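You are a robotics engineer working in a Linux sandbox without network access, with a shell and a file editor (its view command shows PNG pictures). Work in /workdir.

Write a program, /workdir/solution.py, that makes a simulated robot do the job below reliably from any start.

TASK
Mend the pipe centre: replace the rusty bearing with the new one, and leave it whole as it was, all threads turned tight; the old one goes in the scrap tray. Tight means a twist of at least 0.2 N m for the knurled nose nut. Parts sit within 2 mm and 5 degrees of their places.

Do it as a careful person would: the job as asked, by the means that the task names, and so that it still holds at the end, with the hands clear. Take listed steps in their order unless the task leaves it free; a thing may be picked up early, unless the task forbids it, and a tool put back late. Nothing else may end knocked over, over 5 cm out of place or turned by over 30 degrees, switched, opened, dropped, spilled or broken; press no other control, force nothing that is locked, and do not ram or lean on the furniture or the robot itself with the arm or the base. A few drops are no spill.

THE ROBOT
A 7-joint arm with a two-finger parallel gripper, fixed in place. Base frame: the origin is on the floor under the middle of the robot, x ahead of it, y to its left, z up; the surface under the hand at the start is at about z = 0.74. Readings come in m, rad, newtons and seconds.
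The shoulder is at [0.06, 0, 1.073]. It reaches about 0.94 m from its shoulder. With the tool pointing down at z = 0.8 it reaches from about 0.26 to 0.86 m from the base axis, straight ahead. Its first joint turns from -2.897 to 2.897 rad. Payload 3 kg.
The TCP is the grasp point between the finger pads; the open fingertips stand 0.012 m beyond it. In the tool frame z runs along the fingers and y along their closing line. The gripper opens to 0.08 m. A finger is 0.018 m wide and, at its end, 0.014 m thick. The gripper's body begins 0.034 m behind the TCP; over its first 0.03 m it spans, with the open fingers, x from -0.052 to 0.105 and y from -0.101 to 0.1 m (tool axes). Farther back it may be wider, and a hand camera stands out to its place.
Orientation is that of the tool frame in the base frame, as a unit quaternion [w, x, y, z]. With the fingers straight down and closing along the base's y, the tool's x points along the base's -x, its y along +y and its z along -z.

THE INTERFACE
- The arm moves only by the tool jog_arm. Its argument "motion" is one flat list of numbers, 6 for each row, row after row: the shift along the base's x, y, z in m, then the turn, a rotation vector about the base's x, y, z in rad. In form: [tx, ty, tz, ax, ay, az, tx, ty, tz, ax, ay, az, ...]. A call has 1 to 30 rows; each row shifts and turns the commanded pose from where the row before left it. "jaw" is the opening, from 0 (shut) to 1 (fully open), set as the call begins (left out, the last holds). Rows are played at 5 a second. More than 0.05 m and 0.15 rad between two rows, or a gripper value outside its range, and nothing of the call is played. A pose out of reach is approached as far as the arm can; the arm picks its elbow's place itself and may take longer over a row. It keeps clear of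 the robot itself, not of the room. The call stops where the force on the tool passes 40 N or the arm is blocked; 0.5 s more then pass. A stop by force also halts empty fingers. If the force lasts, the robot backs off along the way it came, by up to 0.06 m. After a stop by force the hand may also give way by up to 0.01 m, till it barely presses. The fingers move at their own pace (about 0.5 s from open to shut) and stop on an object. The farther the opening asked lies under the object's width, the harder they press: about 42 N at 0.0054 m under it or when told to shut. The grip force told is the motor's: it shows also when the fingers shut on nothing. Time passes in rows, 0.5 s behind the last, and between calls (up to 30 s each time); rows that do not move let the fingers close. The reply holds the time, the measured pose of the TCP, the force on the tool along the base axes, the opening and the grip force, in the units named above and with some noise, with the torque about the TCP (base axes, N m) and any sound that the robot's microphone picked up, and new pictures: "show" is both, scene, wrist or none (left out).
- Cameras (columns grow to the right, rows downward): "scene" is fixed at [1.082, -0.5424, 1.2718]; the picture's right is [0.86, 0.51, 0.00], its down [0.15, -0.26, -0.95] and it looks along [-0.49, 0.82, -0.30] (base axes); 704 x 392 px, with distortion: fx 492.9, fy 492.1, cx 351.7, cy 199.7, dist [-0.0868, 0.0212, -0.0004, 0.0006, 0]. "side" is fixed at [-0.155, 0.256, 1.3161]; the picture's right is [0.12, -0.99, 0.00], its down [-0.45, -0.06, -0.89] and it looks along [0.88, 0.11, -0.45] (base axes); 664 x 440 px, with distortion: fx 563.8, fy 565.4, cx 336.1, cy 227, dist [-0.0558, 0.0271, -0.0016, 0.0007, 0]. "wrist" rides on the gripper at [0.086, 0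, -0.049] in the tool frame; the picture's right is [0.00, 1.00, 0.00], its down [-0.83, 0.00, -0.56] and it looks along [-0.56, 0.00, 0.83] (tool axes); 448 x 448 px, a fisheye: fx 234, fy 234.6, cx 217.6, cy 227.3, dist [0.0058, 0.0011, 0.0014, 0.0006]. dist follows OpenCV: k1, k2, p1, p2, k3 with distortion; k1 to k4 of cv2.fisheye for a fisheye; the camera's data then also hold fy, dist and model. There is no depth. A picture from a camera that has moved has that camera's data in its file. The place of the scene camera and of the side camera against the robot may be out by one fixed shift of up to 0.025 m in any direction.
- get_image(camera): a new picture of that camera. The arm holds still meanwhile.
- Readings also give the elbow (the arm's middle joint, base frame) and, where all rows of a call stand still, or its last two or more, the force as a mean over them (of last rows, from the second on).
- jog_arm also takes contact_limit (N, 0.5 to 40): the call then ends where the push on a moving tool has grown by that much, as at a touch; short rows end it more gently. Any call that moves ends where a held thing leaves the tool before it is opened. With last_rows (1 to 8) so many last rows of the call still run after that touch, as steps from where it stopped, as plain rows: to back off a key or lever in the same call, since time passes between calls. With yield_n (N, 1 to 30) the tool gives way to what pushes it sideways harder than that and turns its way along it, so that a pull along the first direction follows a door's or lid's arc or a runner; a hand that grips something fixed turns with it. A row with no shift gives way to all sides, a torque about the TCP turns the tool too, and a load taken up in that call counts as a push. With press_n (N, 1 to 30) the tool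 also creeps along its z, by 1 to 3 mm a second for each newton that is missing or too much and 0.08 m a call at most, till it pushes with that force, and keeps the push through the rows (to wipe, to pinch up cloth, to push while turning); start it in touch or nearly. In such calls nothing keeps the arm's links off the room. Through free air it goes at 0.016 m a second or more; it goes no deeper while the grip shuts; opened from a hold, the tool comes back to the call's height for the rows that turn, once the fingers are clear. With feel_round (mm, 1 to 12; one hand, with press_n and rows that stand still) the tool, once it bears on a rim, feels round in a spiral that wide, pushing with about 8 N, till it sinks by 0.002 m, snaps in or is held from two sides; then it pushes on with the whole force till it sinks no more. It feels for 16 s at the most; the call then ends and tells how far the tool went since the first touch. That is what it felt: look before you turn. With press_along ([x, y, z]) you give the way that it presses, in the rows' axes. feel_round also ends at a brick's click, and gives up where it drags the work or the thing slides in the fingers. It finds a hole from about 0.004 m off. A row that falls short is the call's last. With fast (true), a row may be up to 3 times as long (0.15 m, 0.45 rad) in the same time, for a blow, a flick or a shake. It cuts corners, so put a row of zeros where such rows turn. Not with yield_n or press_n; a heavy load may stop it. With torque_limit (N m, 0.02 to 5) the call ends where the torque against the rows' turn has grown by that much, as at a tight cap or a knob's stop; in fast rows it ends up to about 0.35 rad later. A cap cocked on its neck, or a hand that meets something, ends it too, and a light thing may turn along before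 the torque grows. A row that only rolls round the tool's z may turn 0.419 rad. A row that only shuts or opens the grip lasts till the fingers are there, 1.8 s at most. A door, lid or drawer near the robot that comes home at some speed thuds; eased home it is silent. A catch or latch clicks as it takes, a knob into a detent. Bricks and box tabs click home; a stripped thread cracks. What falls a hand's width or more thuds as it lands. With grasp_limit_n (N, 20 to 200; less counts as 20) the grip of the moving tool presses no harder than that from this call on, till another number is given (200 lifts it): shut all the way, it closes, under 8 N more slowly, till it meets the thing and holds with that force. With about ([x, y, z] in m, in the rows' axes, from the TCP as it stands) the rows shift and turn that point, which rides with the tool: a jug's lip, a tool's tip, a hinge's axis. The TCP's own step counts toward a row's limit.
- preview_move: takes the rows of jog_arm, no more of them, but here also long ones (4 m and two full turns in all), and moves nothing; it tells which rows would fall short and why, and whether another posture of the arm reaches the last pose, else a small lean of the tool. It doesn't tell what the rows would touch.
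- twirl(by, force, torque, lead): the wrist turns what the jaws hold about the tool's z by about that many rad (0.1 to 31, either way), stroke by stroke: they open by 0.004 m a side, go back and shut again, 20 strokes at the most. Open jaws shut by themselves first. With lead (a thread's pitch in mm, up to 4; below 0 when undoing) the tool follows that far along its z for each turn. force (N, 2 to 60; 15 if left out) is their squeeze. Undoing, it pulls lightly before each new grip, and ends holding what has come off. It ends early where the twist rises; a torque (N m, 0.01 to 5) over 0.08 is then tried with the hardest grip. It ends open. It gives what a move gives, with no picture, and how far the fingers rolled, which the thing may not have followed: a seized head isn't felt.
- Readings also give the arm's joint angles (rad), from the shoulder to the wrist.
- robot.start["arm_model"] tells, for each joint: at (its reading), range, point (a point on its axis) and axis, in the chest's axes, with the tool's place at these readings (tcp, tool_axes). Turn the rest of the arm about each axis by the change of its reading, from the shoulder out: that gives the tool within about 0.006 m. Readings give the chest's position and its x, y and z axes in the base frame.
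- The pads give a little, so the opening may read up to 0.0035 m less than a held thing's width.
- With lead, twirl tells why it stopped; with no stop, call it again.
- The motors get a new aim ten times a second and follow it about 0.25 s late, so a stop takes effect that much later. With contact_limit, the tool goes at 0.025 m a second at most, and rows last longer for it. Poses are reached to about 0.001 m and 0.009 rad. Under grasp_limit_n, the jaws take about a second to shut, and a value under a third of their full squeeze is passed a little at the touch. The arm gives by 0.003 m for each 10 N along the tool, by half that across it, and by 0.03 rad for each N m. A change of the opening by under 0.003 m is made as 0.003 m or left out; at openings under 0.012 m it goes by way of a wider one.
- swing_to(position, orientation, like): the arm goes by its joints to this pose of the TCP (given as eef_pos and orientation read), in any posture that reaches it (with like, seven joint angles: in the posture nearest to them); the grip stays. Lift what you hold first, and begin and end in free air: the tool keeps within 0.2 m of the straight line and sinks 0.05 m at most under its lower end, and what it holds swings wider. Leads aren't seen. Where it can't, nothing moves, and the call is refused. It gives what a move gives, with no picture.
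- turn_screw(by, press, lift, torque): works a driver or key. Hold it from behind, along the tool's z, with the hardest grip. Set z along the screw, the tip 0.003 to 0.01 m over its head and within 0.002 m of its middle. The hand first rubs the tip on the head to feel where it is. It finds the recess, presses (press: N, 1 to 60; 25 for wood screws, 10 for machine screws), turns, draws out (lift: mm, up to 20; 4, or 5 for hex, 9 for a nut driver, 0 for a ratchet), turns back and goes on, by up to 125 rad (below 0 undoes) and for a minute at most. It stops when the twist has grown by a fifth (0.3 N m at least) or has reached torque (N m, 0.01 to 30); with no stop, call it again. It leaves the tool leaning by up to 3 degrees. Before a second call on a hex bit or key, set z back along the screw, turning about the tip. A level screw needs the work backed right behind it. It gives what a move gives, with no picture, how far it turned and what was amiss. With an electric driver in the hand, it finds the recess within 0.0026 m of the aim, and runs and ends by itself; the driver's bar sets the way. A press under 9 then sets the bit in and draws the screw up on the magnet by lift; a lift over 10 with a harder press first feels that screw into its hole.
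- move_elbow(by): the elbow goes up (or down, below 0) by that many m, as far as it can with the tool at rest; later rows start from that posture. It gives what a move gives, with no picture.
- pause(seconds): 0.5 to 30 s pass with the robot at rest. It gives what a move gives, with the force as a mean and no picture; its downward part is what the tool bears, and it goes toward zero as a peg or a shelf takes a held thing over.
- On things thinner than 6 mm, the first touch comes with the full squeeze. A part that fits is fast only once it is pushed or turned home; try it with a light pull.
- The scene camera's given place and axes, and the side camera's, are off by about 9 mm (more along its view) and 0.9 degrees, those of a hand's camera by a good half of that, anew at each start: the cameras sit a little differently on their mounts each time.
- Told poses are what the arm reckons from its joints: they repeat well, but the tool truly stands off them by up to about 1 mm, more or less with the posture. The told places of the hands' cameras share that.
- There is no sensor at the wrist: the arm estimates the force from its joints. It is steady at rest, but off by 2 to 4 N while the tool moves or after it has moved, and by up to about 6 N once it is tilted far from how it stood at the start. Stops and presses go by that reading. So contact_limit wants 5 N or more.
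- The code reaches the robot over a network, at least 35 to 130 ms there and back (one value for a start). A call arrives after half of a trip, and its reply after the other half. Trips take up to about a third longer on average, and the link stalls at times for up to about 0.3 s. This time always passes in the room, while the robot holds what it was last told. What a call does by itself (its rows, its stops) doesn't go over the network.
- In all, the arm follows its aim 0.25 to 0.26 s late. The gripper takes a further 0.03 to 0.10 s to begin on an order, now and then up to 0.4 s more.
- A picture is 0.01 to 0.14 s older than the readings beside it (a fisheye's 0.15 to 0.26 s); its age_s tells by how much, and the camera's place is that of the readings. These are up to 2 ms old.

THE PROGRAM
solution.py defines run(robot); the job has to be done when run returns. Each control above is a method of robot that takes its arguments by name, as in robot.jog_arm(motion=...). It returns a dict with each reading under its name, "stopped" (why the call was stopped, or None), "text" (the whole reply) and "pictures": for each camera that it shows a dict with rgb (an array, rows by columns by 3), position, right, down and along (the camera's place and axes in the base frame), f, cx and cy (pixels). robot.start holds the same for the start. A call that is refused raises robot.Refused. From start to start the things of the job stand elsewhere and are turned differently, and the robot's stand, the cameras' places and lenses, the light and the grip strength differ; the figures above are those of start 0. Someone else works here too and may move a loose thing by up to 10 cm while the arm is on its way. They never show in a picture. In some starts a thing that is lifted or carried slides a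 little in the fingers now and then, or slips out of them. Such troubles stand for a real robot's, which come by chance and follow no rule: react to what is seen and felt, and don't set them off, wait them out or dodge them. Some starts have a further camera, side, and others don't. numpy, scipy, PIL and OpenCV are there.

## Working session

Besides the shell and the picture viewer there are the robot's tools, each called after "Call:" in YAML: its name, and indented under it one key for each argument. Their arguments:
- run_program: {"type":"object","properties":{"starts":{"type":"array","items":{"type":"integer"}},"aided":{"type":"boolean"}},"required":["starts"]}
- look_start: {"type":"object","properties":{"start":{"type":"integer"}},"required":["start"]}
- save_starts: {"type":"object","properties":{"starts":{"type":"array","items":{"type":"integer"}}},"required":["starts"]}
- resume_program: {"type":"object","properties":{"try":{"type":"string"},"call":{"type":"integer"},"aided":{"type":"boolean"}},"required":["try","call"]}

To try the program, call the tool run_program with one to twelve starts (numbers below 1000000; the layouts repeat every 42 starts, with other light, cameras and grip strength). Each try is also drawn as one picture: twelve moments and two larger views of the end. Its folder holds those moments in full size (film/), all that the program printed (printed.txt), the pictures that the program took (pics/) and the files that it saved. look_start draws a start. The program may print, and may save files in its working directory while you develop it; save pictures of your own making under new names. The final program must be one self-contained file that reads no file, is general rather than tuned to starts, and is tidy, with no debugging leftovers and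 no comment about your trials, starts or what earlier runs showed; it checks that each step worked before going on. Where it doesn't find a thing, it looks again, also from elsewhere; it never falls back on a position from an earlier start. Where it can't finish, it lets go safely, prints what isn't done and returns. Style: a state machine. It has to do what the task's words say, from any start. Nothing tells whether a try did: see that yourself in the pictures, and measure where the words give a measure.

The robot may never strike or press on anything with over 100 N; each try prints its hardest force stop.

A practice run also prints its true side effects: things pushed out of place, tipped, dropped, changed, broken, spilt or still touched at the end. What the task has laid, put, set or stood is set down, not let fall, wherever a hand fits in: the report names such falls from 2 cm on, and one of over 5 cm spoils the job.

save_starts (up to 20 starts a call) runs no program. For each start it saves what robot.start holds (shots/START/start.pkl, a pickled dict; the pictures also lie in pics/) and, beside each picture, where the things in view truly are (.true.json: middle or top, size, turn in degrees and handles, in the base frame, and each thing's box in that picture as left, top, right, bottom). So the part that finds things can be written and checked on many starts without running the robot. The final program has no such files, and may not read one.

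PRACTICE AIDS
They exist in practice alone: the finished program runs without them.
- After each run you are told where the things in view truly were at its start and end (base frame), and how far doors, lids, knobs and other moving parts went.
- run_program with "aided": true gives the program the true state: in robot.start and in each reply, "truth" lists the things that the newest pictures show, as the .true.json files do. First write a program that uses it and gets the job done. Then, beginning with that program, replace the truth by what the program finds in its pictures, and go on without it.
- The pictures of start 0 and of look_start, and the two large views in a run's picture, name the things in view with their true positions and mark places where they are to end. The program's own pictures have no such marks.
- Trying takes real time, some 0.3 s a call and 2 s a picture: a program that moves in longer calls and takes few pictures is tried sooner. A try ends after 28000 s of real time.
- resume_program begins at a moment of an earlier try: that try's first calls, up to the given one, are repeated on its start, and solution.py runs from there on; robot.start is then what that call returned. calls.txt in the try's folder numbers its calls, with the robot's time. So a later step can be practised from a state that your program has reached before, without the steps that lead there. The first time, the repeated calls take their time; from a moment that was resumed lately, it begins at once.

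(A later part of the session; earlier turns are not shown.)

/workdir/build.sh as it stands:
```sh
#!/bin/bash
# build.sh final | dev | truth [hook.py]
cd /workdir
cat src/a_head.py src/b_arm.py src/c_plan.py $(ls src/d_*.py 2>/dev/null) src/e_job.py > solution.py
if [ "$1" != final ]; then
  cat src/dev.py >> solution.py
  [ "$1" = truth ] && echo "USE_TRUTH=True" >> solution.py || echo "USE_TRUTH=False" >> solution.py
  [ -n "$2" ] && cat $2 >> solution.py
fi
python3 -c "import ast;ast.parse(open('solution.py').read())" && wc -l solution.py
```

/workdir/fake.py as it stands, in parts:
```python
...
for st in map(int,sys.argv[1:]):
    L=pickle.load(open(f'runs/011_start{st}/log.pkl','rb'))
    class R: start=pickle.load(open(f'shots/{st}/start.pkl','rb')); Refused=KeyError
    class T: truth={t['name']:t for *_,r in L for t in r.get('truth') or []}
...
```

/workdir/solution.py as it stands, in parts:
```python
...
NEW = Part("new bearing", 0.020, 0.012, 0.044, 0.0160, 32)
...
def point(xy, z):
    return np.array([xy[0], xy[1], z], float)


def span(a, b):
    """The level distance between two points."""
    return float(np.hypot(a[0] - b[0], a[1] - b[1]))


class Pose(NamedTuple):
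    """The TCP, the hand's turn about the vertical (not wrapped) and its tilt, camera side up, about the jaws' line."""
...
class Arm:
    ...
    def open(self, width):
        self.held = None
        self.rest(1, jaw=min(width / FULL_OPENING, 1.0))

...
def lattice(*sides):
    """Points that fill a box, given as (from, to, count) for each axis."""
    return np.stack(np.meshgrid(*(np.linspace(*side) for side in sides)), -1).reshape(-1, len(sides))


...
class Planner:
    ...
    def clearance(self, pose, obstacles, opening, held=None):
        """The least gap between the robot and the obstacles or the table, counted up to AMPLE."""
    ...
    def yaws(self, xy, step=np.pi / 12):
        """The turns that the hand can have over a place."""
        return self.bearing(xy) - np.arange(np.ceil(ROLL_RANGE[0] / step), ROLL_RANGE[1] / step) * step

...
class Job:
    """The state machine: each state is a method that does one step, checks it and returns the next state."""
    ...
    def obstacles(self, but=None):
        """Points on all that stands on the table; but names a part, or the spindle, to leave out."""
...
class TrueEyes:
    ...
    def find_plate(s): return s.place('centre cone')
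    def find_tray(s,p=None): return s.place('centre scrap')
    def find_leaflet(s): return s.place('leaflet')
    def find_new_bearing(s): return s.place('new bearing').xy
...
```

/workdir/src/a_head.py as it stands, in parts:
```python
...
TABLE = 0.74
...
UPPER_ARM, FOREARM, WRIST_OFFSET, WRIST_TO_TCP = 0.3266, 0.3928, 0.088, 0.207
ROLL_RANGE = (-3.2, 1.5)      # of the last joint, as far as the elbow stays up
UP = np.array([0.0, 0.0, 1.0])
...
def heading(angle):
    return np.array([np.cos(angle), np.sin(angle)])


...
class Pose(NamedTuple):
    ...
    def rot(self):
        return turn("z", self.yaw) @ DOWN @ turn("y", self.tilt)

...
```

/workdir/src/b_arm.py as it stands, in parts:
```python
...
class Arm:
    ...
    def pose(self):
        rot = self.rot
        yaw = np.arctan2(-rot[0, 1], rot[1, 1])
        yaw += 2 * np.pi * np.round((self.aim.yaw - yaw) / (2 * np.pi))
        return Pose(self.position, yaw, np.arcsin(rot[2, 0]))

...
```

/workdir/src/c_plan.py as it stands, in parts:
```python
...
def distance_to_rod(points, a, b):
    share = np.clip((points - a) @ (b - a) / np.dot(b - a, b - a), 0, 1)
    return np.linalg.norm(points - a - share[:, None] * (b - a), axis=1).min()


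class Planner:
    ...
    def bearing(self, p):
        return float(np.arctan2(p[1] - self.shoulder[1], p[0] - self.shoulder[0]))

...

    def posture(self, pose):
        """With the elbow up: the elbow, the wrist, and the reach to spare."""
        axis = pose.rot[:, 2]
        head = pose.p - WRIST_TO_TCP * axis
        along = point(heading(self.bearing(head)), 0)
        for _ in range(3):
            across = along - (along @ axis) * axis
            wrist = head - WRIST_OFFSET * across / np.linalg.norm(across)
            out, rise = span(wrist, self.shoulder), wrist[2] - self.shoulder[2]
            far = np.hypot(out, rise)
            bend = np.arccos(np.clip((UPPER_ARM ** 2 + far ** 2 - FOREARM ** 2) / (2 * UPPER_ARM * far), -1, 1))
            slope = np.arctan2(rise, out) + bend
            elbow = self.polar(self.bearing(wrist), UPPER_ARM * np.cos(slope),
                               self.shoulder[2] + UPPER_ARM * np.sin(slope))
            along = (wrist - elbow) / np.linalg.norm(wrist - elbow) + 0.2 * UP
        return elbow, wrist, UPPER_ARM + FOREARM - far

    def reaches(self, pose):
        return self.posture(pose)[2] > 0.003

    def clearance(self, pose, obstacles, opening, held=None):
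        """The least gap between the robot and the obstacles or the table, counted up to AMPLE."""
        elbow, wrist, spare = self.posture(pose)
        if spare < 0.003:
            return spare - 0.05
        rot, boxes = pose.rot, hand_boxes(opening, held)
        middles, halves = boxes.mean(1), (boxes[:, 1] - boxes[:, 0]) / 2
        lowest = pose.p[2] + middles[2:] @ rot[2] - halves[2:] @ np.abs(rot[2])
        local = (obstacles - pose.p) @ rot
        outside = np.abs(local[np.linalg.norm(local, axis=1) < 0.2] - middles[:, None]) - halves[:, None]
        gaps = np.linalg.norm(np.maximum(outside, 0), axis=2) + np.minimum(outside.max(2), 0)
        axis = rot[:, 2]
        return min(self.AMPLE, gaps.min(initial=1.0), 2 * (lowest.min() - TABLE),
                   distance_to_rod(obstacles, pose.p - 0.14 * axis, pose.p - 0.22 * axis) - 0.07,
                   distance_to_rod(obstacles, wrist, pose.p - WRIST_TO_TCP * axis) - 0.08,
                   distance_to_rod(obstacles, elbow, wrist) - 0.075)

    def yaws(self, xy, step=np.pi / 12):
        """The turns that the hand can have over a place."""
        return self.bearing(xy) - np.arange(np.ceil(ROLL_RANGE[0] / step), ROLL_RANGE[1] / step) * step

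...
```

```bash
cd /workdir && cat > fake2.py <<'E'
import pickle,sys,numpy as np,time
exec(open('solution.py').read())
ims=[]
for st in (7,10,33):
    L=pickle.load(open(f'runs/011_start{st}/log.pkl','rb'))
    class R: start=pickle.load(open(f'shots/{st}/start.pkl','rb')); Refused=KeyError
    class T: truth={t['name']:t for *_,r in L for t in r.get('truth') or []}
    job=Job(R); e=job.eyes=TrueEyes(T)
    job.plate,job.tray,job.leaflet=e.find_plate(),e.find_tray(),e.find_leaflet(); job.spindle=job.plate.xy; job.lying[NEW]=e.find_new_bearing()
    pl=job.planner; ob=job.obstacles(); im=np.full((550,550,3),255,np.uint8); px=lambda p:(int(p[0]*550),int(550-(p[1]+.05)*550))
    for xy in lattice((0,1,51),(-.05,.95,51)):
        if not .4<span(xy,pl.shoulder)<.797: continue
        g=np.array([pl.clearance(Pose(point(xy,.7542),y),ob,.048) for y in pl.yaws(xy,np.pi/4)]); m=np.sort(g)[2]
        cv2.circle(im,px(xy),5,(0,180,0) if m>.015 else (0,220,220) if m>.005 else (0,140,255) if m>-.015 else (200,200,255),-1)
    for p in ob: cv2.circle(im,px(p),1,(0,0,0),-1)
    ims.append(im)
    print(st,[np.round(pl.clearance(Pose(point(job.spindle,z),.8),job.obstacles('spindle'),.05),3) for z in (.81,.846)])
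cv2.imwrite('pics/m.png',np.hstack(ims))
E
python3 fake2.py
```

```text
7 [np.float64(0.025), np.float64(0.025)]
10 [np.float64(0.022), np.float64(0.025)]
33 [np.float64(0.025), np.float64(0.025)]
```

View /workdir/pics/m.png

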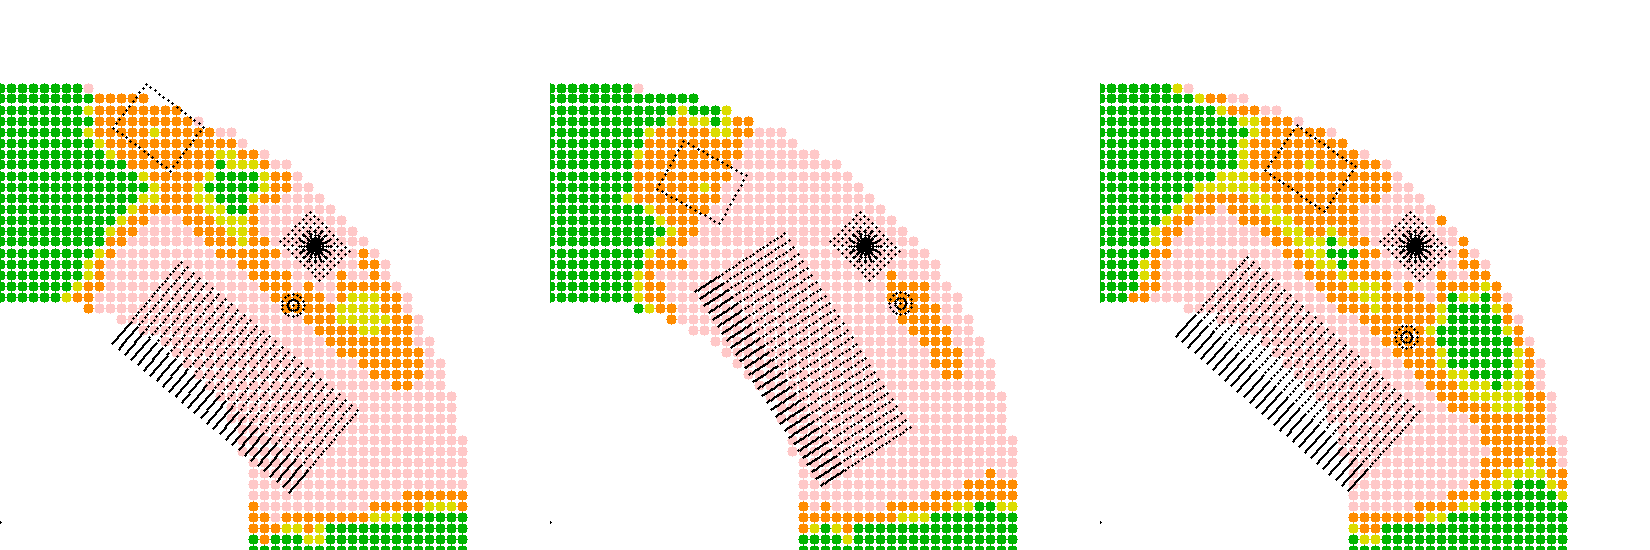

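```bash
cd /workdir && python3 - <<'E'
s=open('src/c_plan.py').read()
old=s[s.index("    def posture(self, pose):"):s.index("    def reaches(")]
new='''    def posture(self, pose):
        """With the elbow up: the wrist, the direction of the forearm, and the reach to spare."""
        axis = pose.rot[:, 2]
        head = pose.p - WRIST_TO_TCP * axis
        along = point(heading(self.bearing(head)), 0)
        for _ in range(3):
            across = along - (along @ axis) * axis
            wrist = head - WRIST_OFFSET * across / np.linalg.norm(across)
            out, rise = span(wrist, self.shoulder), wrist[2] - self.shoulder[2]
            far = np.hypot(out, rise)
            bend = np.arccos(np.clip((FOREARM ** 2 + far ** 2 - UPPER_ARM ** 2) / (2 * FOREARM * far), -1, 1))
            slope = np.arctan2(rise, out) - bend - FOREARM_CRANK
            along = point(np.cos(slope) * heading(self.bearing(wrist)), np.sin(slope))
        return wrist, along, UPPER_ARM + FOREARM - far

'''
s=s.replace(old,new)
s=s.replace("elbow, wrist, spare = self.posture(pose)","wrist, along, spare = self.posture(pose)")
old=s[s.index("        axis = rot[:, 2]\n        return min(self.AMPLE"):s.index("    def yaws(")]
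new='''        axis = rot[:, 2]
        hinge = np.cross(along, axis) / np.linalg.norm(np.cross(along, axis))
        return min(self.AMPLE, gaps.min(initial=1.0), 2 * (lowest.min() - TABLE),
                   distance_to_rod(obstacles, pose.p - 0.14 * axis, pose.p - 0.22 * axis) - 0.07,
                   distance_to_rod(obstacles, wrist, pose.p - WRIST_TO_TCP * axis) - 0.06,
                   distance_to_rod(obstacles, wrist - 0.075 * hinge, wrist + 0.075 * hinge) - 0.058,
                   distance_to_rod(obstacles, wrist, wrist - 0.38 * along) - 0.06)

'''
s=s.replace(old,new)
open('src/c_plan.py','w').write(s)
s=open('src/a_head.py').read()
s=s.replace("ROLL_RANGE =","FOREARM_CRANK = 0.212         # between the forearm's axis and the line from elbow to wrist\nROLL_RANGE =")
open('src/a_head.py','w').write(s)
E
./build.sh truth; python3 fake2.py; python3 fake.py 1 4 7 10 12 16 26 30 31 33 36 37
```

```text
988 solution.py
7 [np.float64(0.025), np.float64(0.025)]
10 [np.float64(0.025), np.float64(0.025)]
33 [np.float64(0.025), np.float64(0.025)]
1 nut sweep gap 0.025 0.15/0.51 0.15/0.52 0.14/0.65 0.20/0.53 0.23/0.42 rusty yaw -0.79 new yaw 2.62 tilt 45 gap [0.021 0.025 0.025] spare 0.007 1.7s
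4 nut sweep gap 0.025 0.15/0.61 0.15/0.71 0.16/0.64 0.22/0.61 0.23/0.52 rusty yaw 2.09 new yaw -0.79 tilt -10 gap [0.025 0.025 0.025] spare 0.013 1.4s
7 nut sweep gap 0.025 0.15/0.67 0.16/0.72 0.30/0.77 0.16/0.77 0.22/0.68 rusty yaw -1.05 new yaw 2.88 tilt 0 gap [0.022 0.025 0.025] spare 0.180 2.3s
10 nut sweep gap 0.025 0.27/0.76 0.14/0.73 0.25/0.76 0.32/0.71 0.37/0.78 rusty yaw -1.05 new yaw -0.79 tilt 0 gap [0.025 0.025 0.025] spare 0.096 9.1s
12 nut sweep gap 0.025 0.15/0.66 0.15/0.51 0.15/0.70 0.15/0.54 0.15/0.76 rusty yaw -0.79 new yaw 0.00 tilt -15 gap [0.025 0.025 0.025] spare 0.008 1.1s
16 nut sweep gap 0.025 0.15/0.66 0.15/0.56 0.14/0.62 0.19/0.76 0.21/0.49 rusty yaw -0.79 new yaw -0.79 tilt 0 gap [0.025 0.025 0.025] spare 0.031 0.8s
26 nut sweep gap 0.025 0.15/0.66 0.15/0.66 0.14/0.78 0.14/0.78 0.23/0.57 rusty yaw 1.83 new yaw -0.79 tilt 0 gap [0.025 0.025 0.025] spare 0.071 0.7s
30 nut sweep gap 0.025 0.15/0.61 0.16/0.77 0.23/0.50 0.16/0.68 0.23/0.71 rusty yaw 1.31 new yaw -0.52 tilt 0 gap [0.025 0.025 0.025] spare 0.152 0.8s
31 nut sweep gap 0.025 0.15/0.64 0.15/0.51 0.14/0.65 0.15/0.53 0.18/0.75 rusty yaw -0.79 new yaw -0.52 tilt 10 gap [0.025 0.025 0.025] spare 0.014 0.9s
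33 nut sweep gap 0.025 0.16/0.75 0.24/0.72 0.15/0.59 0.29/0.63 0.31/0.60 rusty yaw -1.05 new yaw -0.52 tilt 10 gap [0.025 0.025 0.025] spare 0.163 2.4s
36 nut sweep gap 0.025 0.15/0.61 0.15/0.70 0.22/0.55 0.23/0.78 0.24/0.59 rusty yaw 1.31 new yaw 3.14 tilt 10 gap [0.005 0.01  0.025] spare 0.006 1.0s
37 nut sweep gap 0.025 0.15/0.52 0.15/0.44 0.18/0.46 0.22/0.74 0.23/0.42 rusty yaw -0.26 new yaw 0.52 tilt 0 gap [0.025 0.025 0.025] spare 0.194 1.9s
```

View /workdir/pics/m.png

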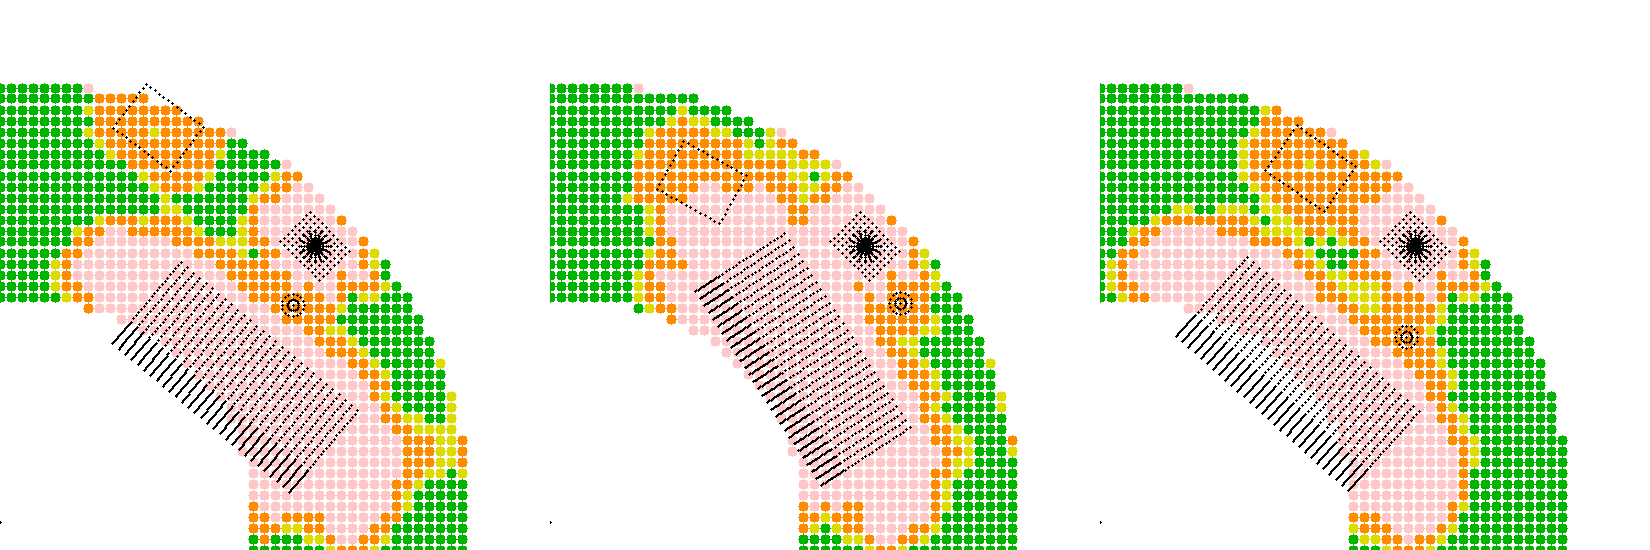

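Call:
run_program:
  starts: [19,0,26]
  aided: true

```text
start 19: the program crashed; ended at 1 s after 1 calls; force stops 0; side effects: none; picture: runs/012_start19/film.png
truly, at the start (base frame, m): new bearing middle [0.718, 0.21, 0.746], turned 135.0 degrees; centre cone middle [0.64, 0.1, 0.802], turned -90.0 degrees; retaining collar middle [0.64, 0.1, 0.828], turned -90.0 degrees; knurled nose nut middle [0.64, 0.1, 0.838], turned -90.0 degrees; centre scrap top [0.517, -0.174, 0.744], turned -124.0 degrees; scrap tray middle [0.517, -0.174, 0.752], turned -124.0 degrees
truly, at the end (base frame, m): new bearing middle [0.718, 0.21, 0.746], turned 135.0 degrees; centre cone middle [0.64, 0.1, 0.802], turned -90.0 degrees; retaining collar middle [0.64, 0.1, 0.828], turned -90.0 degrees; knurled nose nut middle [0.64, 0.1, 0.838], turned -90.0 degrees; centre scrap top [0.517, -0.174, 0.744], turned -124.0 degrees; scrap tray middle [0.517, -0.174, 0.752], turned -124.0 degrees
, line 937, in w
    def w(s,*a): print(*a,file=s.f,flush=True)
                 ~~~~~^^^^^^^^^^^^^^^^^^^^^^^^
  File "solution.py", line 977, in pr
    def pr(*a,**k): builtins.print(f'#{tap.n}',*[str(x)[:150] for x in a]); tap.w('###',*a)
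                                                                            ~~~~~^^^^^^^^^^
  File "solution.py", line 937, in w
    def w(s,*a): print(*a,file=s.f,flush=True)
                 ~~~~~^^^^^^^^^^^^^^^^^^^^^^^^
  File "solution.py", line 977, in pr
    def pr(*a,**k): builtins.print(f'#{tap.n}',*[str(x)[:150] for x in a]); tap.w('###',*a)
                                                                            ~~~~~^^^^^^^^^^
  File "solution.py", line 937, in w
    def w(s,*a): print(*a,file=s.f,flush=True)
                 ~~~~~^^^^^^^^^^^^^^^^^^^^^^^^
  File "solution.py", line 977, in pr
    def pr(*a,**k): builtins.print(f'#{tap.n}',*[str(x)[:150] for x in a]); tap.w('###',*a)
                                                                            ~~~~~^^^^^^^^^^
  File "solution.py", line 937, in w
    def w(s,*a): print(*a,file=s.f,flush=True)
                 ~~~~~^^^^^^^^^^^^^^^^^^^^^^^^
  File "solution.py", line 977, in pr
    def pr(*a,**k): builtins.print(f'#{tap.n}',*[str(x)[:150] for x in a]); tap.w('###',*a)
                                                                            ~~~~~^^^^^^^^^^
  File "solution.py", line 937, in w
    def w(s,*a): print(*a,file=s.f,flush=True)
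                 ~~~~~^^^^^^^^^^^^^^^^^^^^^^^^
  File "solution.py", line 977, in pr
    def pr(*a,**k): builtins.print(f'#{tap.n}',*[str(x)[:150] for x in a]); tap.w('###',*a)
                                                                            ~~~~~^^^^^^^^^^
  File "solution.py", line 937, in w
    def w(s,*a): print(*a,file=s.f,flush=True)
                 ~~~~~^^^^^^^^^^^^^^^^^^^^^^^^
  File "solution.py", line 977, in pr
    def pr(*a,**k): builtins.print(f'#{tap.n}',*[str(x)[:150] for x in a]); tap.w('###',*a)
                                                                            ~~~~~^^^^^^^^^^
  File "solution.py", line 937, in w
    def w(s,*a): print(*a,file=s.f,flush=True)
                 ~~~~~^^^^^^^^^^^^^^^^^^^^^^^^
  File "solution.py", line 977, in pr
    def pr(*a,**k): builtins.print(f'#{tap.n}',*[str(x)[:150] for x in a]); tap.w('###',*a)
                                                                            ~~~~~^^^^^^^^^^
RecursionError: maximum recursion depth exceeded

start 0: the program crashed; ended at 1 s after 1 calls; force stops 0; side effects: none; picture: runs/012_start0/film.png
truly, at the start (base frame, m): new bearing middle [0.606, 0.56, 0.746], turned -14.0 degrees; centre cone middle [0.488, 0.559, 0.802], turned -45.0 degrees; retaining collar middle [0.488, 0.559, 0.828], turned -45.0 degrees; knurled nose nut middle [0.488, 0.559, 0.838], turned -45.0 degrees; centre scrap top [0.63, 0.408, 0.744], turned -16.0 degrees
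truly, at the end (base frame, m): new bearing middle [0.606, 0.56, 0.746], turned -14.0 degrees; centre cone middle [0.488, 0.559, 0.802], turned -45.0 degrees; retaining collar middle [0.488, 0.559, 0.828], turned -45.0 degrees; knurled nose nut middle [0.488, 0.559, 0.838], turned -45.0 degrees; centre scrap top [0.63, 0.408, 0.744], turned -16.0 degrees
, line 937, in w
    def w(s,*a): print(*a,file=s.f,flush=True)
                 ~~~~~^^^^^^^^^^^^^^^^^^^^^^^^
  File "solution.py", line 977, in pr
    def pr(*a,**k): builtins.print(f'#{tap.n}',*[str(x)[:150] for x in a]); tap.w('###',*a)
                                                                            ~~~~~^^^^^^^^^^
  File "solution.py", line 937, in w
    def w(s,*a): print(*a,file=s.f,flush=True)
                 ~~~~~^^^^^^^^^^^^^^^^^^^^^^^^
  File "solution.py", line 977, in pr
    def pr(*a,**k): builtins.print(f'#{tap.n}',*[str(x)[:150] for x in a]); tap.w('###',*a)
                                                                            ~~~~~^^^^^^^^^^
  File "solution.py", line 937, in w
    def w(s,*a): print(*a,file=s.f,flush=True)
                 ~~~~~^^^^^^^^^^^^^^^^^^^^^^^^
  File "solution.py", line 977, in pr
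    def pr(*a,**k): builtins.print(f'#{tap.n}',*[str(x)[:150] for x in a]); tap.w('###',*a)
                                                                            ~~~~~^^^^^^^^^^
  File "solution.py", line 937, in w
    def w(s,*a): print(*a,file=s.f,flush=True)
                 ~~~~~^^^^^^^^^^^^^^^^^^^^^^^^
  File "solution.py", line 977, in pr
    def pr(*a,**k): builtins.print(f'#{tap.n}',*[str(x)[:150] for x in a]); tap.w('###',*a)
                                                                            ~~~~~^^^^^^^^^^
  File "solution.py", line 937, in w
    def w(s,*a): print(*a,file=s.f,flush=True)
                 ~~~~~^^^^^^^^^^^^^^^^^^^^^^^^
  File "solution.py", line 977, in pr
    def pr(*a,**k): builtins.print(f'#{tap.n}',*[str(x)[:150] for x in a]); tap.w('###',*a)
                                                                            ~~~~~^^^^^^^^^^
  File "solution.py", line 937, in w
    def w(s,*a): print(*a,file=s.f,flush=True)
                 ~~~~~^^^^^^^^^^^^^^^^^^^^^^^^
  File "solution.py", line 977, in pr
    def pr(*a,**k): builtins.print(f'#{tap.n}',*[str(x)[:150] for x in a]); tap.w('###',*a)
                                                                            ~~~~~^^^^^^^^^^
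  File "solution.py", line 937, in w
    def w(s,*a): print(*a,file=s.f,flush=True)
                 ~~~~~^^^^^^^^^^^^^^^^^^^^^^^^
  File "solution.py", line 977, in pr
    def pr(*a,**k): builtins.print(f'#{tap.n}',*[str(x)[:150] for x in a]); tap.w('###',*a)
                                                                            ~~~~~^^^^^^^^^^
RecursionError: maximum recursion depth exceeded

start 26: the program crashed; ended at 1 s after 1 calls; force stops 0; side effects: none; picture: runs/012_start26/film.png
truly, at the start (base frame, m): new bearing middle [0.364, 0.66, 0.746], turned -169.0 degrees; centre cone middle [0.629, 0.559, 0.802], turned -45.0 degrees; retaining collar middle [0.629, 0.559, 0.828], turned -45.0 degrees; knurled nose nut middle [0.629, 0.559, 0.838], turned -45.0 degrees; centre scrap top [0.763, 0.3, 0.744], turned -61.0 degrees
truly, at the end (base frame, m): new bearing middle [0.364, 0.66, 0.746], turned -169.0 degrees; centre cone middle [0.629, 0.559, 0.802], turned -45.0 degrees; retaining collar middle [0.629, 0.559, 0.828], turned -45.0 degrees; knurled nose nut middle [0.629, 0.559, 0.838], turned -45.0 degrees; centre scrap top [0.763, 0.3, 0.744], turned -61.0 degrees
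, line 937, in w
    def w(s,*a): print(*a,file=s.f,flush=True)
                 ~~~~~^^^^^^^^^^^^^^^^^^^^^^^^
  File "solution.py", line 977, in pr
    def pr(*a,**k): builtins.print(f'#{tap.n}',*[str(x)[:150] for x in a]); tap.w('###',*a)
                                                                            ~~~~~^^^^^^^^^^
  File "solution.py", line 937, in w
    def w(s,*a): print(*a,file=s.f,flush=True)
                 ~~~~~^^^^^^^^^^^^^^^^^^^^^^^^
  File "solution.py", line 977, in pr
    def pr(*a,**k): builtins.print(f'#{tap.n}',*[str(x)[:150] for x in a]); tap.w('###',*a)
                                                                            ~~~~~^^^^^^^^^^
  File "solution.py", line 937, in w
    def w(s,*a): print(*a,file=s.f,flush=True)
                 ~~~~~^^^^^^^^^^^^^^^^^^^^^^^^
  File "solution.py", line 977, in pr
    def pr(*a,**k): builtins.print(f'#{tap.n}',*[str(x)[:150] for x in a]); tap.w('###',*a)
                                                                            ~~~~~^^^^^^^^^^
  File "solution.py", line 937, in w
    def w(s,*a): print(*a,file=s.f,flush=True)
                 ~~~~~^^^^^^^^^^^^^^^^^^^^^^^^
  File "solution.py", line 977, in pr
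    def pr(*a,**k): builtins.print(f'#{tap.n}',*[str(x)[:150] for x in a]); tap.w('###',*a)
                                                                            ~~~~~^^^^^^^^^^
  File "solution.py", line 937, in w
    def w(s,*a): print(*a,file=s.f,flush=True)
                 ~~~~~^^^^^^^^^^^^^^^^^^^^^^^^
  File "solution.py", line 977, in pr
    def pr(*a,**k): builtins.print(f'#{tap.n}',*[str(x)[:150] for x in a]); tap.w('###',*a)
                                                                            ~~~~~^^^^^^^^^^
  File "solution.py", line 937, in w
    def w(s,*a): print(*a,file=s.f,flush=True)
                 ~~~~~^^^^^^^^^^^^^^^^^^^^^^^^
  File "solution.py", line 977, in pr
    def pr(*a,**k): builtins.print(f'#{tap.n}',*[str(x)[:150] for x in a]); tap.w('###',*a)
                                                                            ~~~~~^^^^^^^^^^
  File "solution.py", line 937, in w
    def w(s,*a): print(*a,file=s.f,flush=True)
                 ~~~~~^^^^^^^^^^^^^^^^^^^^^^^^
  File "solution.py", line 977, in pr
    def pr(*a,**k): builtins.print(f'#{tap.n}',*[str(x)[:150] for x in a]); tap.w('###',*a)
                                                                            ~~~~~^^^^^^^^^^
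RecursionError: maximum recursion depth exceeded
```

```bash
cd /workdir && sed -i "s/    def w(s,\*a): print(\*a,file=s.f,flush=True)/    def w(s,*a): s.f.write(' '.join(map(str,a))+'\\\\n'); s.f.flush()/" src/dev.py && grep -n "def w" src/dev.py && ./build.sh truth
```

```text
10:    def w(s,*a): s.f.write(' '.join(map(str,a))+'\n'); s.f.flush()
988 solution.py
```

Call:
run_program:
  starts: [19,26]
  aided: true

```text
start 19: the program ran to its end; ended at 923 s after 704 calls; force stops 0; side effects: none; picture: runs/013_start19/film.png
truly, at the start (base frame, m): new bearing middle [0.718, 0.21, 0.746], turned 135.0 degrees; centre cone middle [0.64, 0.1, 0.802], turned -90.0 degrees; retaining collar middle [0.64, 0.1, 0.828], turned -90.0 degrees; knurled nose nut middle [0.64, 0.1, 0.838], turned -90.0 degrees; centre scrap top [0.517, -0.174, 0.744], turned -124.0 degrees; scrap tray middle [0.517, -0.174, 0.752], turned -124.0 degrees
truly, at the end (base frame, m): new bearing middle [0.64, 0.1, 0.79], turned 142.0 degrees; centre cone middle [0.64, 0.1, 0.802], turned -106.0 degrees; retaining collar middle [0.64, 0.1, 0.828], turned -76.0 degrees; knurled nose nut middle [0.64, 0.1, 0.838], turned 146.0 degrees; rusty bearing middle [0.521, -0.177, 0.75], turned -91.0 degrees; centre scrap top [0.517, -0.174, 0.744], turned -124.0 degrees; leaflet middle [0.912, 0.083, 0.873], turned -81.0 degrees; scrap tray middle [0.517, -0.174, 0.752], turned -124.0 degrees
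#557 tighten, nose nut: the nut does not get tight
#657 tighten, nose nut: the nut does not get tight
#704 Done: the pipe centre is mended.

start 26: the program ran to its end; ended at 1202 s after 1043 calls; force stops 0; side effects: none; picture: runs/013_start26/film.png
truly, at the start (base frame, m): new bearing middle [0.364, 0.66, 0.746], turned -169.0 degrees; centre cone middle [0.629, 0.559, 0.802], turned -45.0 degrees; retaining collar middle [0.629, 0.559, 0.828], turned -45.0 degrees; knurled nose nut middle [0.629, 0.559, 0.838], turned -45.0 degrees; centre scrap top [0.763, 0.3, 0.744], turned -61.0 degrees
truly, at the end (base frame, m): new bearing middle [0.63, 0.559, 0.79], turned -174.0 degrees; centre cone middle [0.629, 0.559, 0.802], turned -61.0 degrees; retaining collar middle [0.63, 0.559, 0.828], turned -96.0 degrees; knurled nose nut middle [0.629, 0.559, 0.838], turned -40.0 degrees; rusty bearing middle [0.761, 0.296, 0.75], turned -172.0 degrees; centre scrap top [0.763, 0.3, 0.744], turned -61.0 degrees; leaflet middle [0.842, 0.695, 0.873], turned -47.0 degrees; scrap tray middle [0.763, 0.3, 0.752], turned -61.0 degrees
#545 tighten, nose nut: the nut does not get tight
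#639 tighten, nose nut: the nut does not get tight
#739 tighten, nose nut: the nut does not get tight
#833 tighten, nose nut: the nut does not get tight
#945 tighten, nose nut: the nut does not get tight
#1039 tighten, nose nut: the nut does not get tight
#1043 Not done: the nose nut is not tight
```

```bash
cd /workdir
f=runs/013_start19/log.txt; grep -n "fit.*\[nose" $f | head -1; awk '$1>=428 && $1<=484' $f | cut -c1-210
```

```text
424:418 t574 fit.travel[nose] n8 p0.6391,0.0994,0.8704 e-0.5,-0.3,0.2 y3.021(+0.002) t0.000 F-0,1,0.4 T0.01 w24.5 g43 q3+1.0  
428 t587 start_nut.comes_away[nose] n1 p0.6398,0.0996,0.8519 e0.1,0.0,-2.9 y-1.082(-0.002) t0.002 F2,1,-6.5 T-0.26 w24.5 g43 q3+0.2  
429 t588 start_nut.comes_away[nose] n1 p0.6397,0.0996,0.8519 e0.0,0.0,0.1 y-1.082(-0.002) t0.000 F-1,-0,-1.7 T-0.27 w24.5 g42 q3+0.2  
430 t589 screw_down.open.rest[nose] n1 p0.6398,0.0996,0.8520 e0.1,0.0,0.2 y-1.082(-0.002) t0.000 F-1,0,-0.3 T-0.13 w48.6 g0 q3+0.2 {'jaw': 0.6} 
431 t592 screw_down.roll[nose] n11 p0.6404,0.0994,0.8527 e0.7,-0.2,0.9 y3.031(+0.012) t0.000 F-1,1,-0.8 T-0.06 w48.6 g0 q3+0.9  
432 t593 screw_down[nose] n1 p0.6394,0.0993,0.8526 e-0.4,-0.3,0.2 y3.012(-0.008) t0.000 F-0,1,-0.2 T-0.02 w48.6 g0 q3+0.9  
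433 t594 screw_down.take_hold.grip.rest[nose] n1 p0.6395,0.0998,0.8527 e-0.3,0.2,0.3 y3.014(-0.006) t0.000 F-0,2,-0.1 T0.12 w24.8 g43 q3+0.9 {'jaw': 0.0} 
434 t595 screw_down.take_hold.grip.rest[nose] n1 p0.6395,0.0998,0.8527 e-0.3,0.2,0.3 y3.014(-0.006) t0.000 F0,3,0.0 T0.09 w24.8 g43 q3+0.9  
435 t601 screw_down.roll[nose] n28 p0.6398,0.0994,0.8517 e0.0,-0.2,0.1 y-1.094(-0.014) t-0.002 F4,1,0.3 T-0.14 w24.8 g43 q3+0.2 {'torque_limit': 0.15} 
436 t602 screw_down.open.rest[nose] n1 p0.6399,0.0992,0.8519 e0.1,-0.4,0.3 y-1.094(-0.014) t-0.001 F1,1,-0.4 T0.16 w47.9 g0 q3+0.2 {'jaw': 0.6} 
437 t605 screw_down.roll[nose] n11 p0.6392,0.0999,0.8526 e-0.6,0.3,1.0 y3.019(-0.000) t-0.002 F-0,-0,-0.5 T0.03 w47.9 g0 q3+0.9  
438 t606 screw_down[nose] n1 p0.6403,0.0996,0.8517 e0.5,-0.0,0.1 y3.012(-0.008) t-0.004 F-1,-0,-0.3 T0.26 w47.9 g0 q3+0.9  
439 t608 screw_down.take_hold.grip.rest[nose] n1 p0.6400,0.0995,0.8514 e0.2,-0.1,-0.2 y3.012(-0.008) t0.004 F-0,1,-0.3 T0.06 w24.8 g43 q3+0.9 {'jaw': 0.0} 
440 t608 screw_down.take_hold.grip.rest[nose] n1 p0.6400,0.0995,0.8514 e0.2,-0.1,-0.2 y3.012(-0.008) t0.004 F-0,2,-0.3 T0.03 w24.8 g43 q3+0.9  
441 t616 screw_down.roll[nose] n28 p0.6399,0.0998,0.8506 e0.1,0.2,-0.2 y-1.085(-0.005) t0.003 F1,3,-1.0 T-0.11 w24.8 g43 q3+0.2 {'torque_limit': 0.15} 
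442 t618 screw_down.open.rest[nose] n1 p0.6395,0.0989,0.8518 e-0.3,-0.7,1.0 y-1.085(-0.005) t0.003 F0,2,0.0 T-0.02 w47.9 g0 q3+0.2 {'jaw': 0.6} 
443 t620 screw_down.roll[nose] n11 p0.6395,0.0985,0.8514 e-0.3,-1.1,0.6 y3.020(-0.000) t0.002 F-1,0,0.1 T-0.02 w47.9 g0 q3+0.9  
444 t621 screw_down[nose] n1 p0.6396,0.0998,0.8509 e-0.2,0.2,0.1 y3.014(-0.006) t0.004 F-1,0,0.8 T0.14 w47.9 g0 q3+0.9  
445 t623 screw_down.take_hold.grip.rest[nose] n1 p0.6396,0.0998,0.8509 e-0.2,0.2,0.1 y3.012(-0.008) t0.004 F-1,0,0.8 T0.14 w24.8 g44 q3+0.9 {'jaw': 0.0} 
446 t624 screw_down.take_hold.grip.rest[nose] n1 p0.6396,0.0998,0.8509 e-0.2,0.2,0.1 y3.012(-0.008) t0.004 F-1,0,0.8 T0.14 w24.8 g43 q3+0.9  
447 t630 screw_down.roll[nose] n28 p0.6399,0.0994,0.8501 e0.1,-0.2,0.2 y-1.091(-0.011) t0.001 F-1,-3,0.9 T0.06 w24.8 g42 q3+0.2 {'torque_limit': 0.15} 
448 t631 screw_down.open.rest[nose] n1 p0.6401,0.1005,0.8510 e0.3,0.9,1.1 y-1.091(-0.011) t0.001 F-0,-0,-0.8 T-0.11 w47.5 g0 q3+0.2 {'jaw': 0.6} 
449 t634 screw_down.roll[nose] n11 p0.6396,0.0996,0.8512 e-0.2,-0.0,1.3 y3.023(+0.004) t0.006 F0,-0,0.3 T0.01 w47.5 g0 q3+0.9  
450 t634 screw_down[nose] n1 p0.6399,0.0997,0.8504 e0.1,0.1,0.5 y3.016(-0.004) t-0.004 F0,-0,0.8 T0.09 w47.5 g0 q3+0.9  
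451 t636 screw_down.take_hold.grip.rest[nose] n1 p0.6397,0.0996,0.8503 e-0.1,-0.0,0.4 y3.016(-0.004) t-0.004 F0,-1,0.7 T0.04 w24.8 g43 q3+0.9 {'jaw': 0.0} 
452 t636 screw_down.take_hold.grip.rest[nose] n1 p0.6397,0.0996,0.8503 e-0.1,-0.0,0.4 y3.016(-0.004) t-0.004 F0,-1,0.6 T0.03 w24.8 g43 q3+0.9  
453 t644 screw_down.roll[nose] n28 p0.6399,0.0995,0.8495 e0.1,-0.1,0.4 y-1.089(-0.009) t-0.005 F-2,-1,1.6 T-0.05 w24.8 g43 q3+0.2 {'torque_limit': 0.15} 
454 t645 screw_down.open.rest[nose] n1 p0.6401,0.1000,0.8500 e0.3,0.4,0.9 y-1.089(-0.009) t-0.005 F-1,0,0.8 T-0.21 w47.5 g0 q3+0.2 {'jaw': 0.6} 
455 t647 screw_down.roll[nose] n11 p0.6401,0.0999,0.8501 e0.3,0.3,1.0 y3.016(-0.004) t-0.002 F-1,1,-0.2 T0.03 w47.5 g0 q3+0.9  
456 t648 screw_down[nose] n1 p0.6401,0.1003,0.8498 e0.3,0.7,0.7 y3.016(-0.004) t-0.002 F-0,1,-0.2 T0.11 w47.5 g0 q3+0.9  
457 t649 screw_down.take_hold.grip.rest[nose] n1 p0.6400,0.0997,0.8492 e0.2,0.1,0.1 y3.016(-0.004) t-0.002 F-0,0,-0.0 T0.01 w24.8 g43 q3+0.9 {'jaw': 0.0} 
458 t650 screw_down.take_hold.grip.rest[nose] n1 p0.6400,0.0997,0.8492 e0.2,0.1,0.1 y3.016(-0.004) t-0.002 F-0,-0,-0.0 T0.02 w24.8 g43 q3+0.9  
459 t658 screw_down.roll[nose] n28 p0.6398,0.0995,0.8487 e0.0,-0.1,0.4 y-1.084(-0.004) t-0.002 F2,1,-2.2 T0.13 w24.8 g43 q3+0.2 {'torque_limit': 0.15} 
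460 t659 screw_down.open.rest[nose] n1 p0.6398,0.0997,0.8494 e0.0,0.1,1.1 y-1.084(-0.004) t-0.002 F1,0,-0.8 T-0.10 w47.5 g0 q3+0.2 {'jaw': 0.6} 
461 t662 screw_down.roll[nose] n11 p0.6401,0.0995,0.8493 e0.3,-0.1,1.0 y3.023(+0.004) t-0.006 F1,1,0.7 T0.04 w47.5 g0 q3+0.9  
462 t663 screw_down[nose] n1 p0.6397,0.0996,0.8482 e-0.1,-0.0,-0.1 y3.018(-0.002) t0.002 F1,1,0.6 T0.03 w47.5 g0 q3+0.9  
463 t664 screw_down.take_hold.grip.rest[nose] n1 p0.6398,0.0997,0.8487 e0.0,0.1,0.4 y3.018(-0.002) t0.004 F1,0,0.8 T0.05 w24.8 g44 q3+0.9 {'jaw': 0.0} 
464 t665 screw_down.take_hold.grip.rest[nose] n1 p0.6398,0.0997,0.8487 e0.0,0.1,0.4 y3.018(-0.002) t0.004 F1,-0,0.8 T0.04 w24.8 g42 q3+0.9  
465 t672 screw_down.roll[nose] n28 p0.6398,0.0994,0.8479 e0.0,-0.2,0.4 y-1.085(-0.005) t0.002 F0,0,-1.4 T-0.20 w24.8 g43 q3+0.2 {'torque_limit': 0.15} 
466 t674 screw_down.open.rest[nose] n1 p0.6399,0.0995,0.8488 e0.1,-0.1,1.3 y-1.085(-0.005) t0.002 F0,0,-0.1 T-0.01 w47.9 g0 q3+0.2 {'jaw': 0.6} 
467 t677 screw_down.roll[nose] n11 p0.6394,0.0995,0.8488 e-0.4,-0.1,1.3 y3.020(-0.000) t0.004 F-1,1,-0.4 T0.13 w47.9 g0 q3+0.9  
468 t678 screw_down[nose] n1 p0.6400,0.0999,0.8474 e0.2,0.3,-0.1 y3.012(-0.008) t-0.006 F-1,1,0.3 T-0.16 w47.9 g0 q3+0.9  
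469 t679 screw_down.take_hold.grip.rest[nose] n1 p0.6400,0.0997,0.8475 e0.2,0.1,0.0 y3.012(-0.008) t-0.004 F-1,1,0.4 T-0.15 w24.8 g43 q3+0.9 {'jaw': 0.0} 
470 t680 screw_down.take_hold.grip.rest[nose] n1 p0.6400,0.0997,0.8475 e0.2,0.1,0.0 y3.012(-0.008) t-0.004 F-1,1,0.6 T-0.13 w24.8 g43 q3+0.9  
471 t681 screw_down.roll[nose] n28 p0.6400,0.0997,0.8475 e0.2,0.1,0.8 y-3.324(-2.244) t-0.004 F-1,1,2.5 T-0.07 w24.8 g43 q3+0.9 {'torque_limit': 0.15} stopped in row 2: the torque grew by the amount asked; the 
472 t682 tighten.open.rest[nose] n1 p0.6400,0.0997,0.8475 e0.0,0.0,0.0 y-3.324(+0.000) t-0.004 F-0,1,0.6 T-0.10 w47.9 g0 q3+0.9 {'jaw': 0.6} 
473 t685 tighten.roll[nose] n13 p0.6400,0.0994,0.8474 e0.0,-0.3,-0.1 y4.571(+2.801) t-0.007 F0,0,0.8 T-0.04 w47.9 g0 q3+1.4   out of reach, approached as far as the arm can: row 5 (row 5: joint 7 at its end (1 
474 t686 tighten.roll[nose] n1 p0.6398,0.0992,0.8477 e-0.2,-0.5,0.2 y4.467(+2.797) t-0.007 F-0,0,1.0 T-0.07 w47.9 g0 q3+1.4  
475 t687 tighten.rest[nose] n3 p0.6398,0.0992,0.8476 e-0.2,-0.5,0.1 y4.469(+2.799) t-0.007 F-0,0,1.1 T-0.06 w47.9 g0 q3+1.4  
476 t688 tighten.grip.rest[nose] n1 p0.6397,0.0992,0.8476 e-0.3,-0.5,0.1 y4.469(+2.799) t-0.007 F-1,1,1.1 T-0.10 w24.8 g43 q3+1.4 {'jaw': 0.0} 
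477 t689 tighten.grip.rest[nose] n1 p0.6397,0.0992,0.8476 e-0.3,-0.5,0.1 y4.469(+2.799) t-0.007 F-1,1,1.1 T-0.10 w24.8 g43 q3+1.4  
478 t690 tighten.roll[nose] n1 p0.6396,0.0992,0.8476 e-0.4,-0.5,0.1 y4.441(+2.801) t-0.006 F-1,1,1.7 T-0.11 w24.8 g43 q3+1.4  
479 t691 tighten.rest[nose] n2 p0.6396,0.0992,0.8476 e-0.4,-0.5,0.1 y4.441(+2.801) t-0.006 F-1,1,1.6 T-0.14 w24.8 g44 q3+1.4  
480 t692 tighten.roll[nose] n1 p0.6396,0.0992,0.8476 e-0.4,-0.5,0.1 y4.411(+2.801) t-0.006 F-1,1,1.7 T-0.02 w24.8 g43 q3+1.4  
481 t693 tighten.rest[nose] n2 p0.6396,0.0992,0.8476 e-0.4,-0.5,0.1 y4.411(+2.801) t-0.006 F-1,1,1.7 T-0.03 w24.8 g43 q3+1.4  
482 t694 tighten.roll[nose] n1 p0.6396,0.0992,0.8476 e-0.4,-0.5,0.1 y4.384(+2.804) t-0.006 F-1,0,1.3 T-0.05 w24.8 g44 q3+1.4  
483 t694 tighten.rest[nose] n2 p0.6396,0.0992,0.8476 e-0.4,-0.5,0.1 y4.384(+2.804) t-0.007 F-1,0,1.2 T-0.07 w24.8 g43 q3+1.4  
484 t695 tighten.roll[nose] n1 p0.6396,0.0992,0.8476 e-0.4,-0.5,0.1 y4.350(+2.800) t-0.007 F0,1,0.2 T0.02 w24.8 g43 q3+1.4  
```

```bash
cd /workdir && f=runs/013_start19/log.txt; awk '$1>=485 && $1<=704' $f | grep -E "screw_down.roll.*torque|tighten.rest|tighten.grip|feel_top.press" | awk '{print $1,$3,$7,$9,$10,$11,$12,$13,$14,$15,$16,$17,$18,$19,$20,$21,$22,$23,$24}' | cut -c1-130 | awk 'NR<12 || NR%4==0 || /torque/ || NR>95'
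```

```text
485 tighten.rest[nose] y4.347(+2.797) F0,0,0.2 T-0.04 w24.8 g44 q3+1.4           
487 tighten.rest[nose] y4.321(+2.801) F-0,0,0.7 T0.05 w24.8 g43 q3+1.4           
489 tighten.rest[nose] y4.289(+2.799) F-0,0,0.0 T-0.05 w24.8 g42 q3+1.4           
491 tighten.rest[nose] y4.262(+2.802) F-0,0,-0.3 T-0.21 w24.8 g43 q3+1.4           
493 tighten.rest[nose] y4.233(+2.803) F1,1,-0.1 T-0.08 w24.8 g43 q3+1.4           
495 tighten.rest[nose] y4.200(+2.801) F1,1,0.1 T-0.07 w24.8 g43 q3+1.4           
497 tighten.rest[nose] y4.171(+2.801) F0,1,0.9 T-0.01 w24.8 g43 q3+1.4           
499 tighten.rest[nose] y4.140(+2.801) F0,1,1.3 T0.14 w24.8 g43 q3+1.4           
501 tighten.rest[nose] y4.111(+2.801) F1,1,1.4 T0.26 w24.8 g43 q3+1.4           
503 tighten.rest[nose] y4.080(+2.800) F0,1,1.1 T0.11 w24.8 g42 q3+1.4           
505 tighten.rest[nose] y4.053(+2.803) F-0,0,1.2 T0.00 w24.8 g43 q3+1.4           
507 tighten.rest[nose] y4.021(+2.802) F0,1,1.8 T0.04 w24.8 g43 q3+1.4           
515 tighten.rest[nose] y3.900(+2.800) F-4,-0,0.9 T-0.02 w24.8 g43 q3+1.4           
523 tighten.rest[nose] y3.776(+2.796) F-2,0,1.8 T0.04 w24.8 g43 q3+1.4           
531 tighten.rest[nose] y3.659(+2.799) F-3,1,0.7 T0.20 w24.8 g43 q3+1.4           
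539 tighten.rest[nose] y3.542(+2.802) F-4,1,0.8 T-0.02 w24.8 g43 q3+1.4           
547 tighten.rest[nose] y3.421(+2.801) F-3,1,1.0 T0.11 w24.8 g43 q3+1.4           
555 tighten.rest[nose] y3.300(+2.800) F-4,-0,0.3 T-0.16 w24.8 g42 q3+1.4           
565 screw_down.roll[nose] y-0.618(+0.462) F-2,3,0.0 T0.12 w24.5 g43 q3+1.3 {'torque_limit': 0.15}         
571 screw_down.roll[nose] y-3.192(-2.112) F-0,2,1.0 T-0.08 w24.8 g43 q3+1.4 {'torque_limit': 0.15} stopped in row 2: the torque gr
575 tighten.rest[nose] y4.470(+2.800) F-1,1,0.6 T0.04 w47.9 g0 q3+1.5           
581 tighten.rest[nose] y4.411(+2.801) F-1,0,-0.1 T-0.11 w24.8 g43 q3+1.5           
589 tighten.rest[nose] y4.295(+2.805) F-1,1,0.4 T0.01 w24.8 g43 q3+1.5           
597 tighten.rest[nose] y4.166(+2.796) F-1,0,0.3 T-0.08 w24.8 g43 q3+1.5           
605 tighten.rest[nose] y4.053(+2.803) F0,0,1.2 T-0.12 w24.8 g43 q3+1.5           
613 tighten.rest[nose] y3.930(+2.800) F-0,0,0.7 T-0.01 w24.8 g43 q3+1.5           
621 tighten.rest[nose] y3.808(+2.798) F1,0,0.4 T0.08 w24.8 g43 q3+1.5           
629 tighten.rest[nose] y3.691(+2.801) F0,1,0.1 T-0.12 w24.8 g43 q3+1.5           
637 tighten.rest[nose] y3.569(+2.799) F0,1,0.7 T-0.08 w24.8 g43 q3+1.5           
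645 tighten.rest[nose] y3.453(+2.803) F-0,1,0.1 T-0.11 w24.8 g43 q3+1.5           
653 tighten.rest[nose] y3.332(+2.802) F0,-0,0.9 T0.03 w24.8 g42 q3+1.4           
665 screw_down.roll[nose] y1.270(+2.350) F-2,-0,1.6 T-0.24 w24.8 g43 q3+1.4 {'torque_limit': 0.15} stopped in row 17: the torque g
669 tighten.rest[nose] y1.674(+0.004) F-0,0,0.5 T-0.17 w47.5 g0 q3+1.4           
675 tighten.rest[nose] y1.616(+0.006) F0,-0,0.5 T0.26 w24.8 g42 q3+1.4           
683 tighten.rest[nose] y1.504(+0.014) F2,3,1.1 T0.12 w24.8 g42 q3+1.4           
691 tighten.rest[nose] y1.375(+0.005) F-1,0,0.8 T0.16 w24.8 g42 q3+1.4           
693 tighten.rest[nose] y1.353(+0.013) F-0,0,1.0 T0.40 w24.5 g42 q3+1.4           
700 tighten.feel_top.press[nose] y1.343(+0.003) F-1,-1,8.8 T-0.12 w13.7 g0 q3+1.4           
701 tighten.feel_top.press[nose] y1.343(+0.003) F1,-0,8.3 T-0.11 w13.3 g0 q3+1.4           
```

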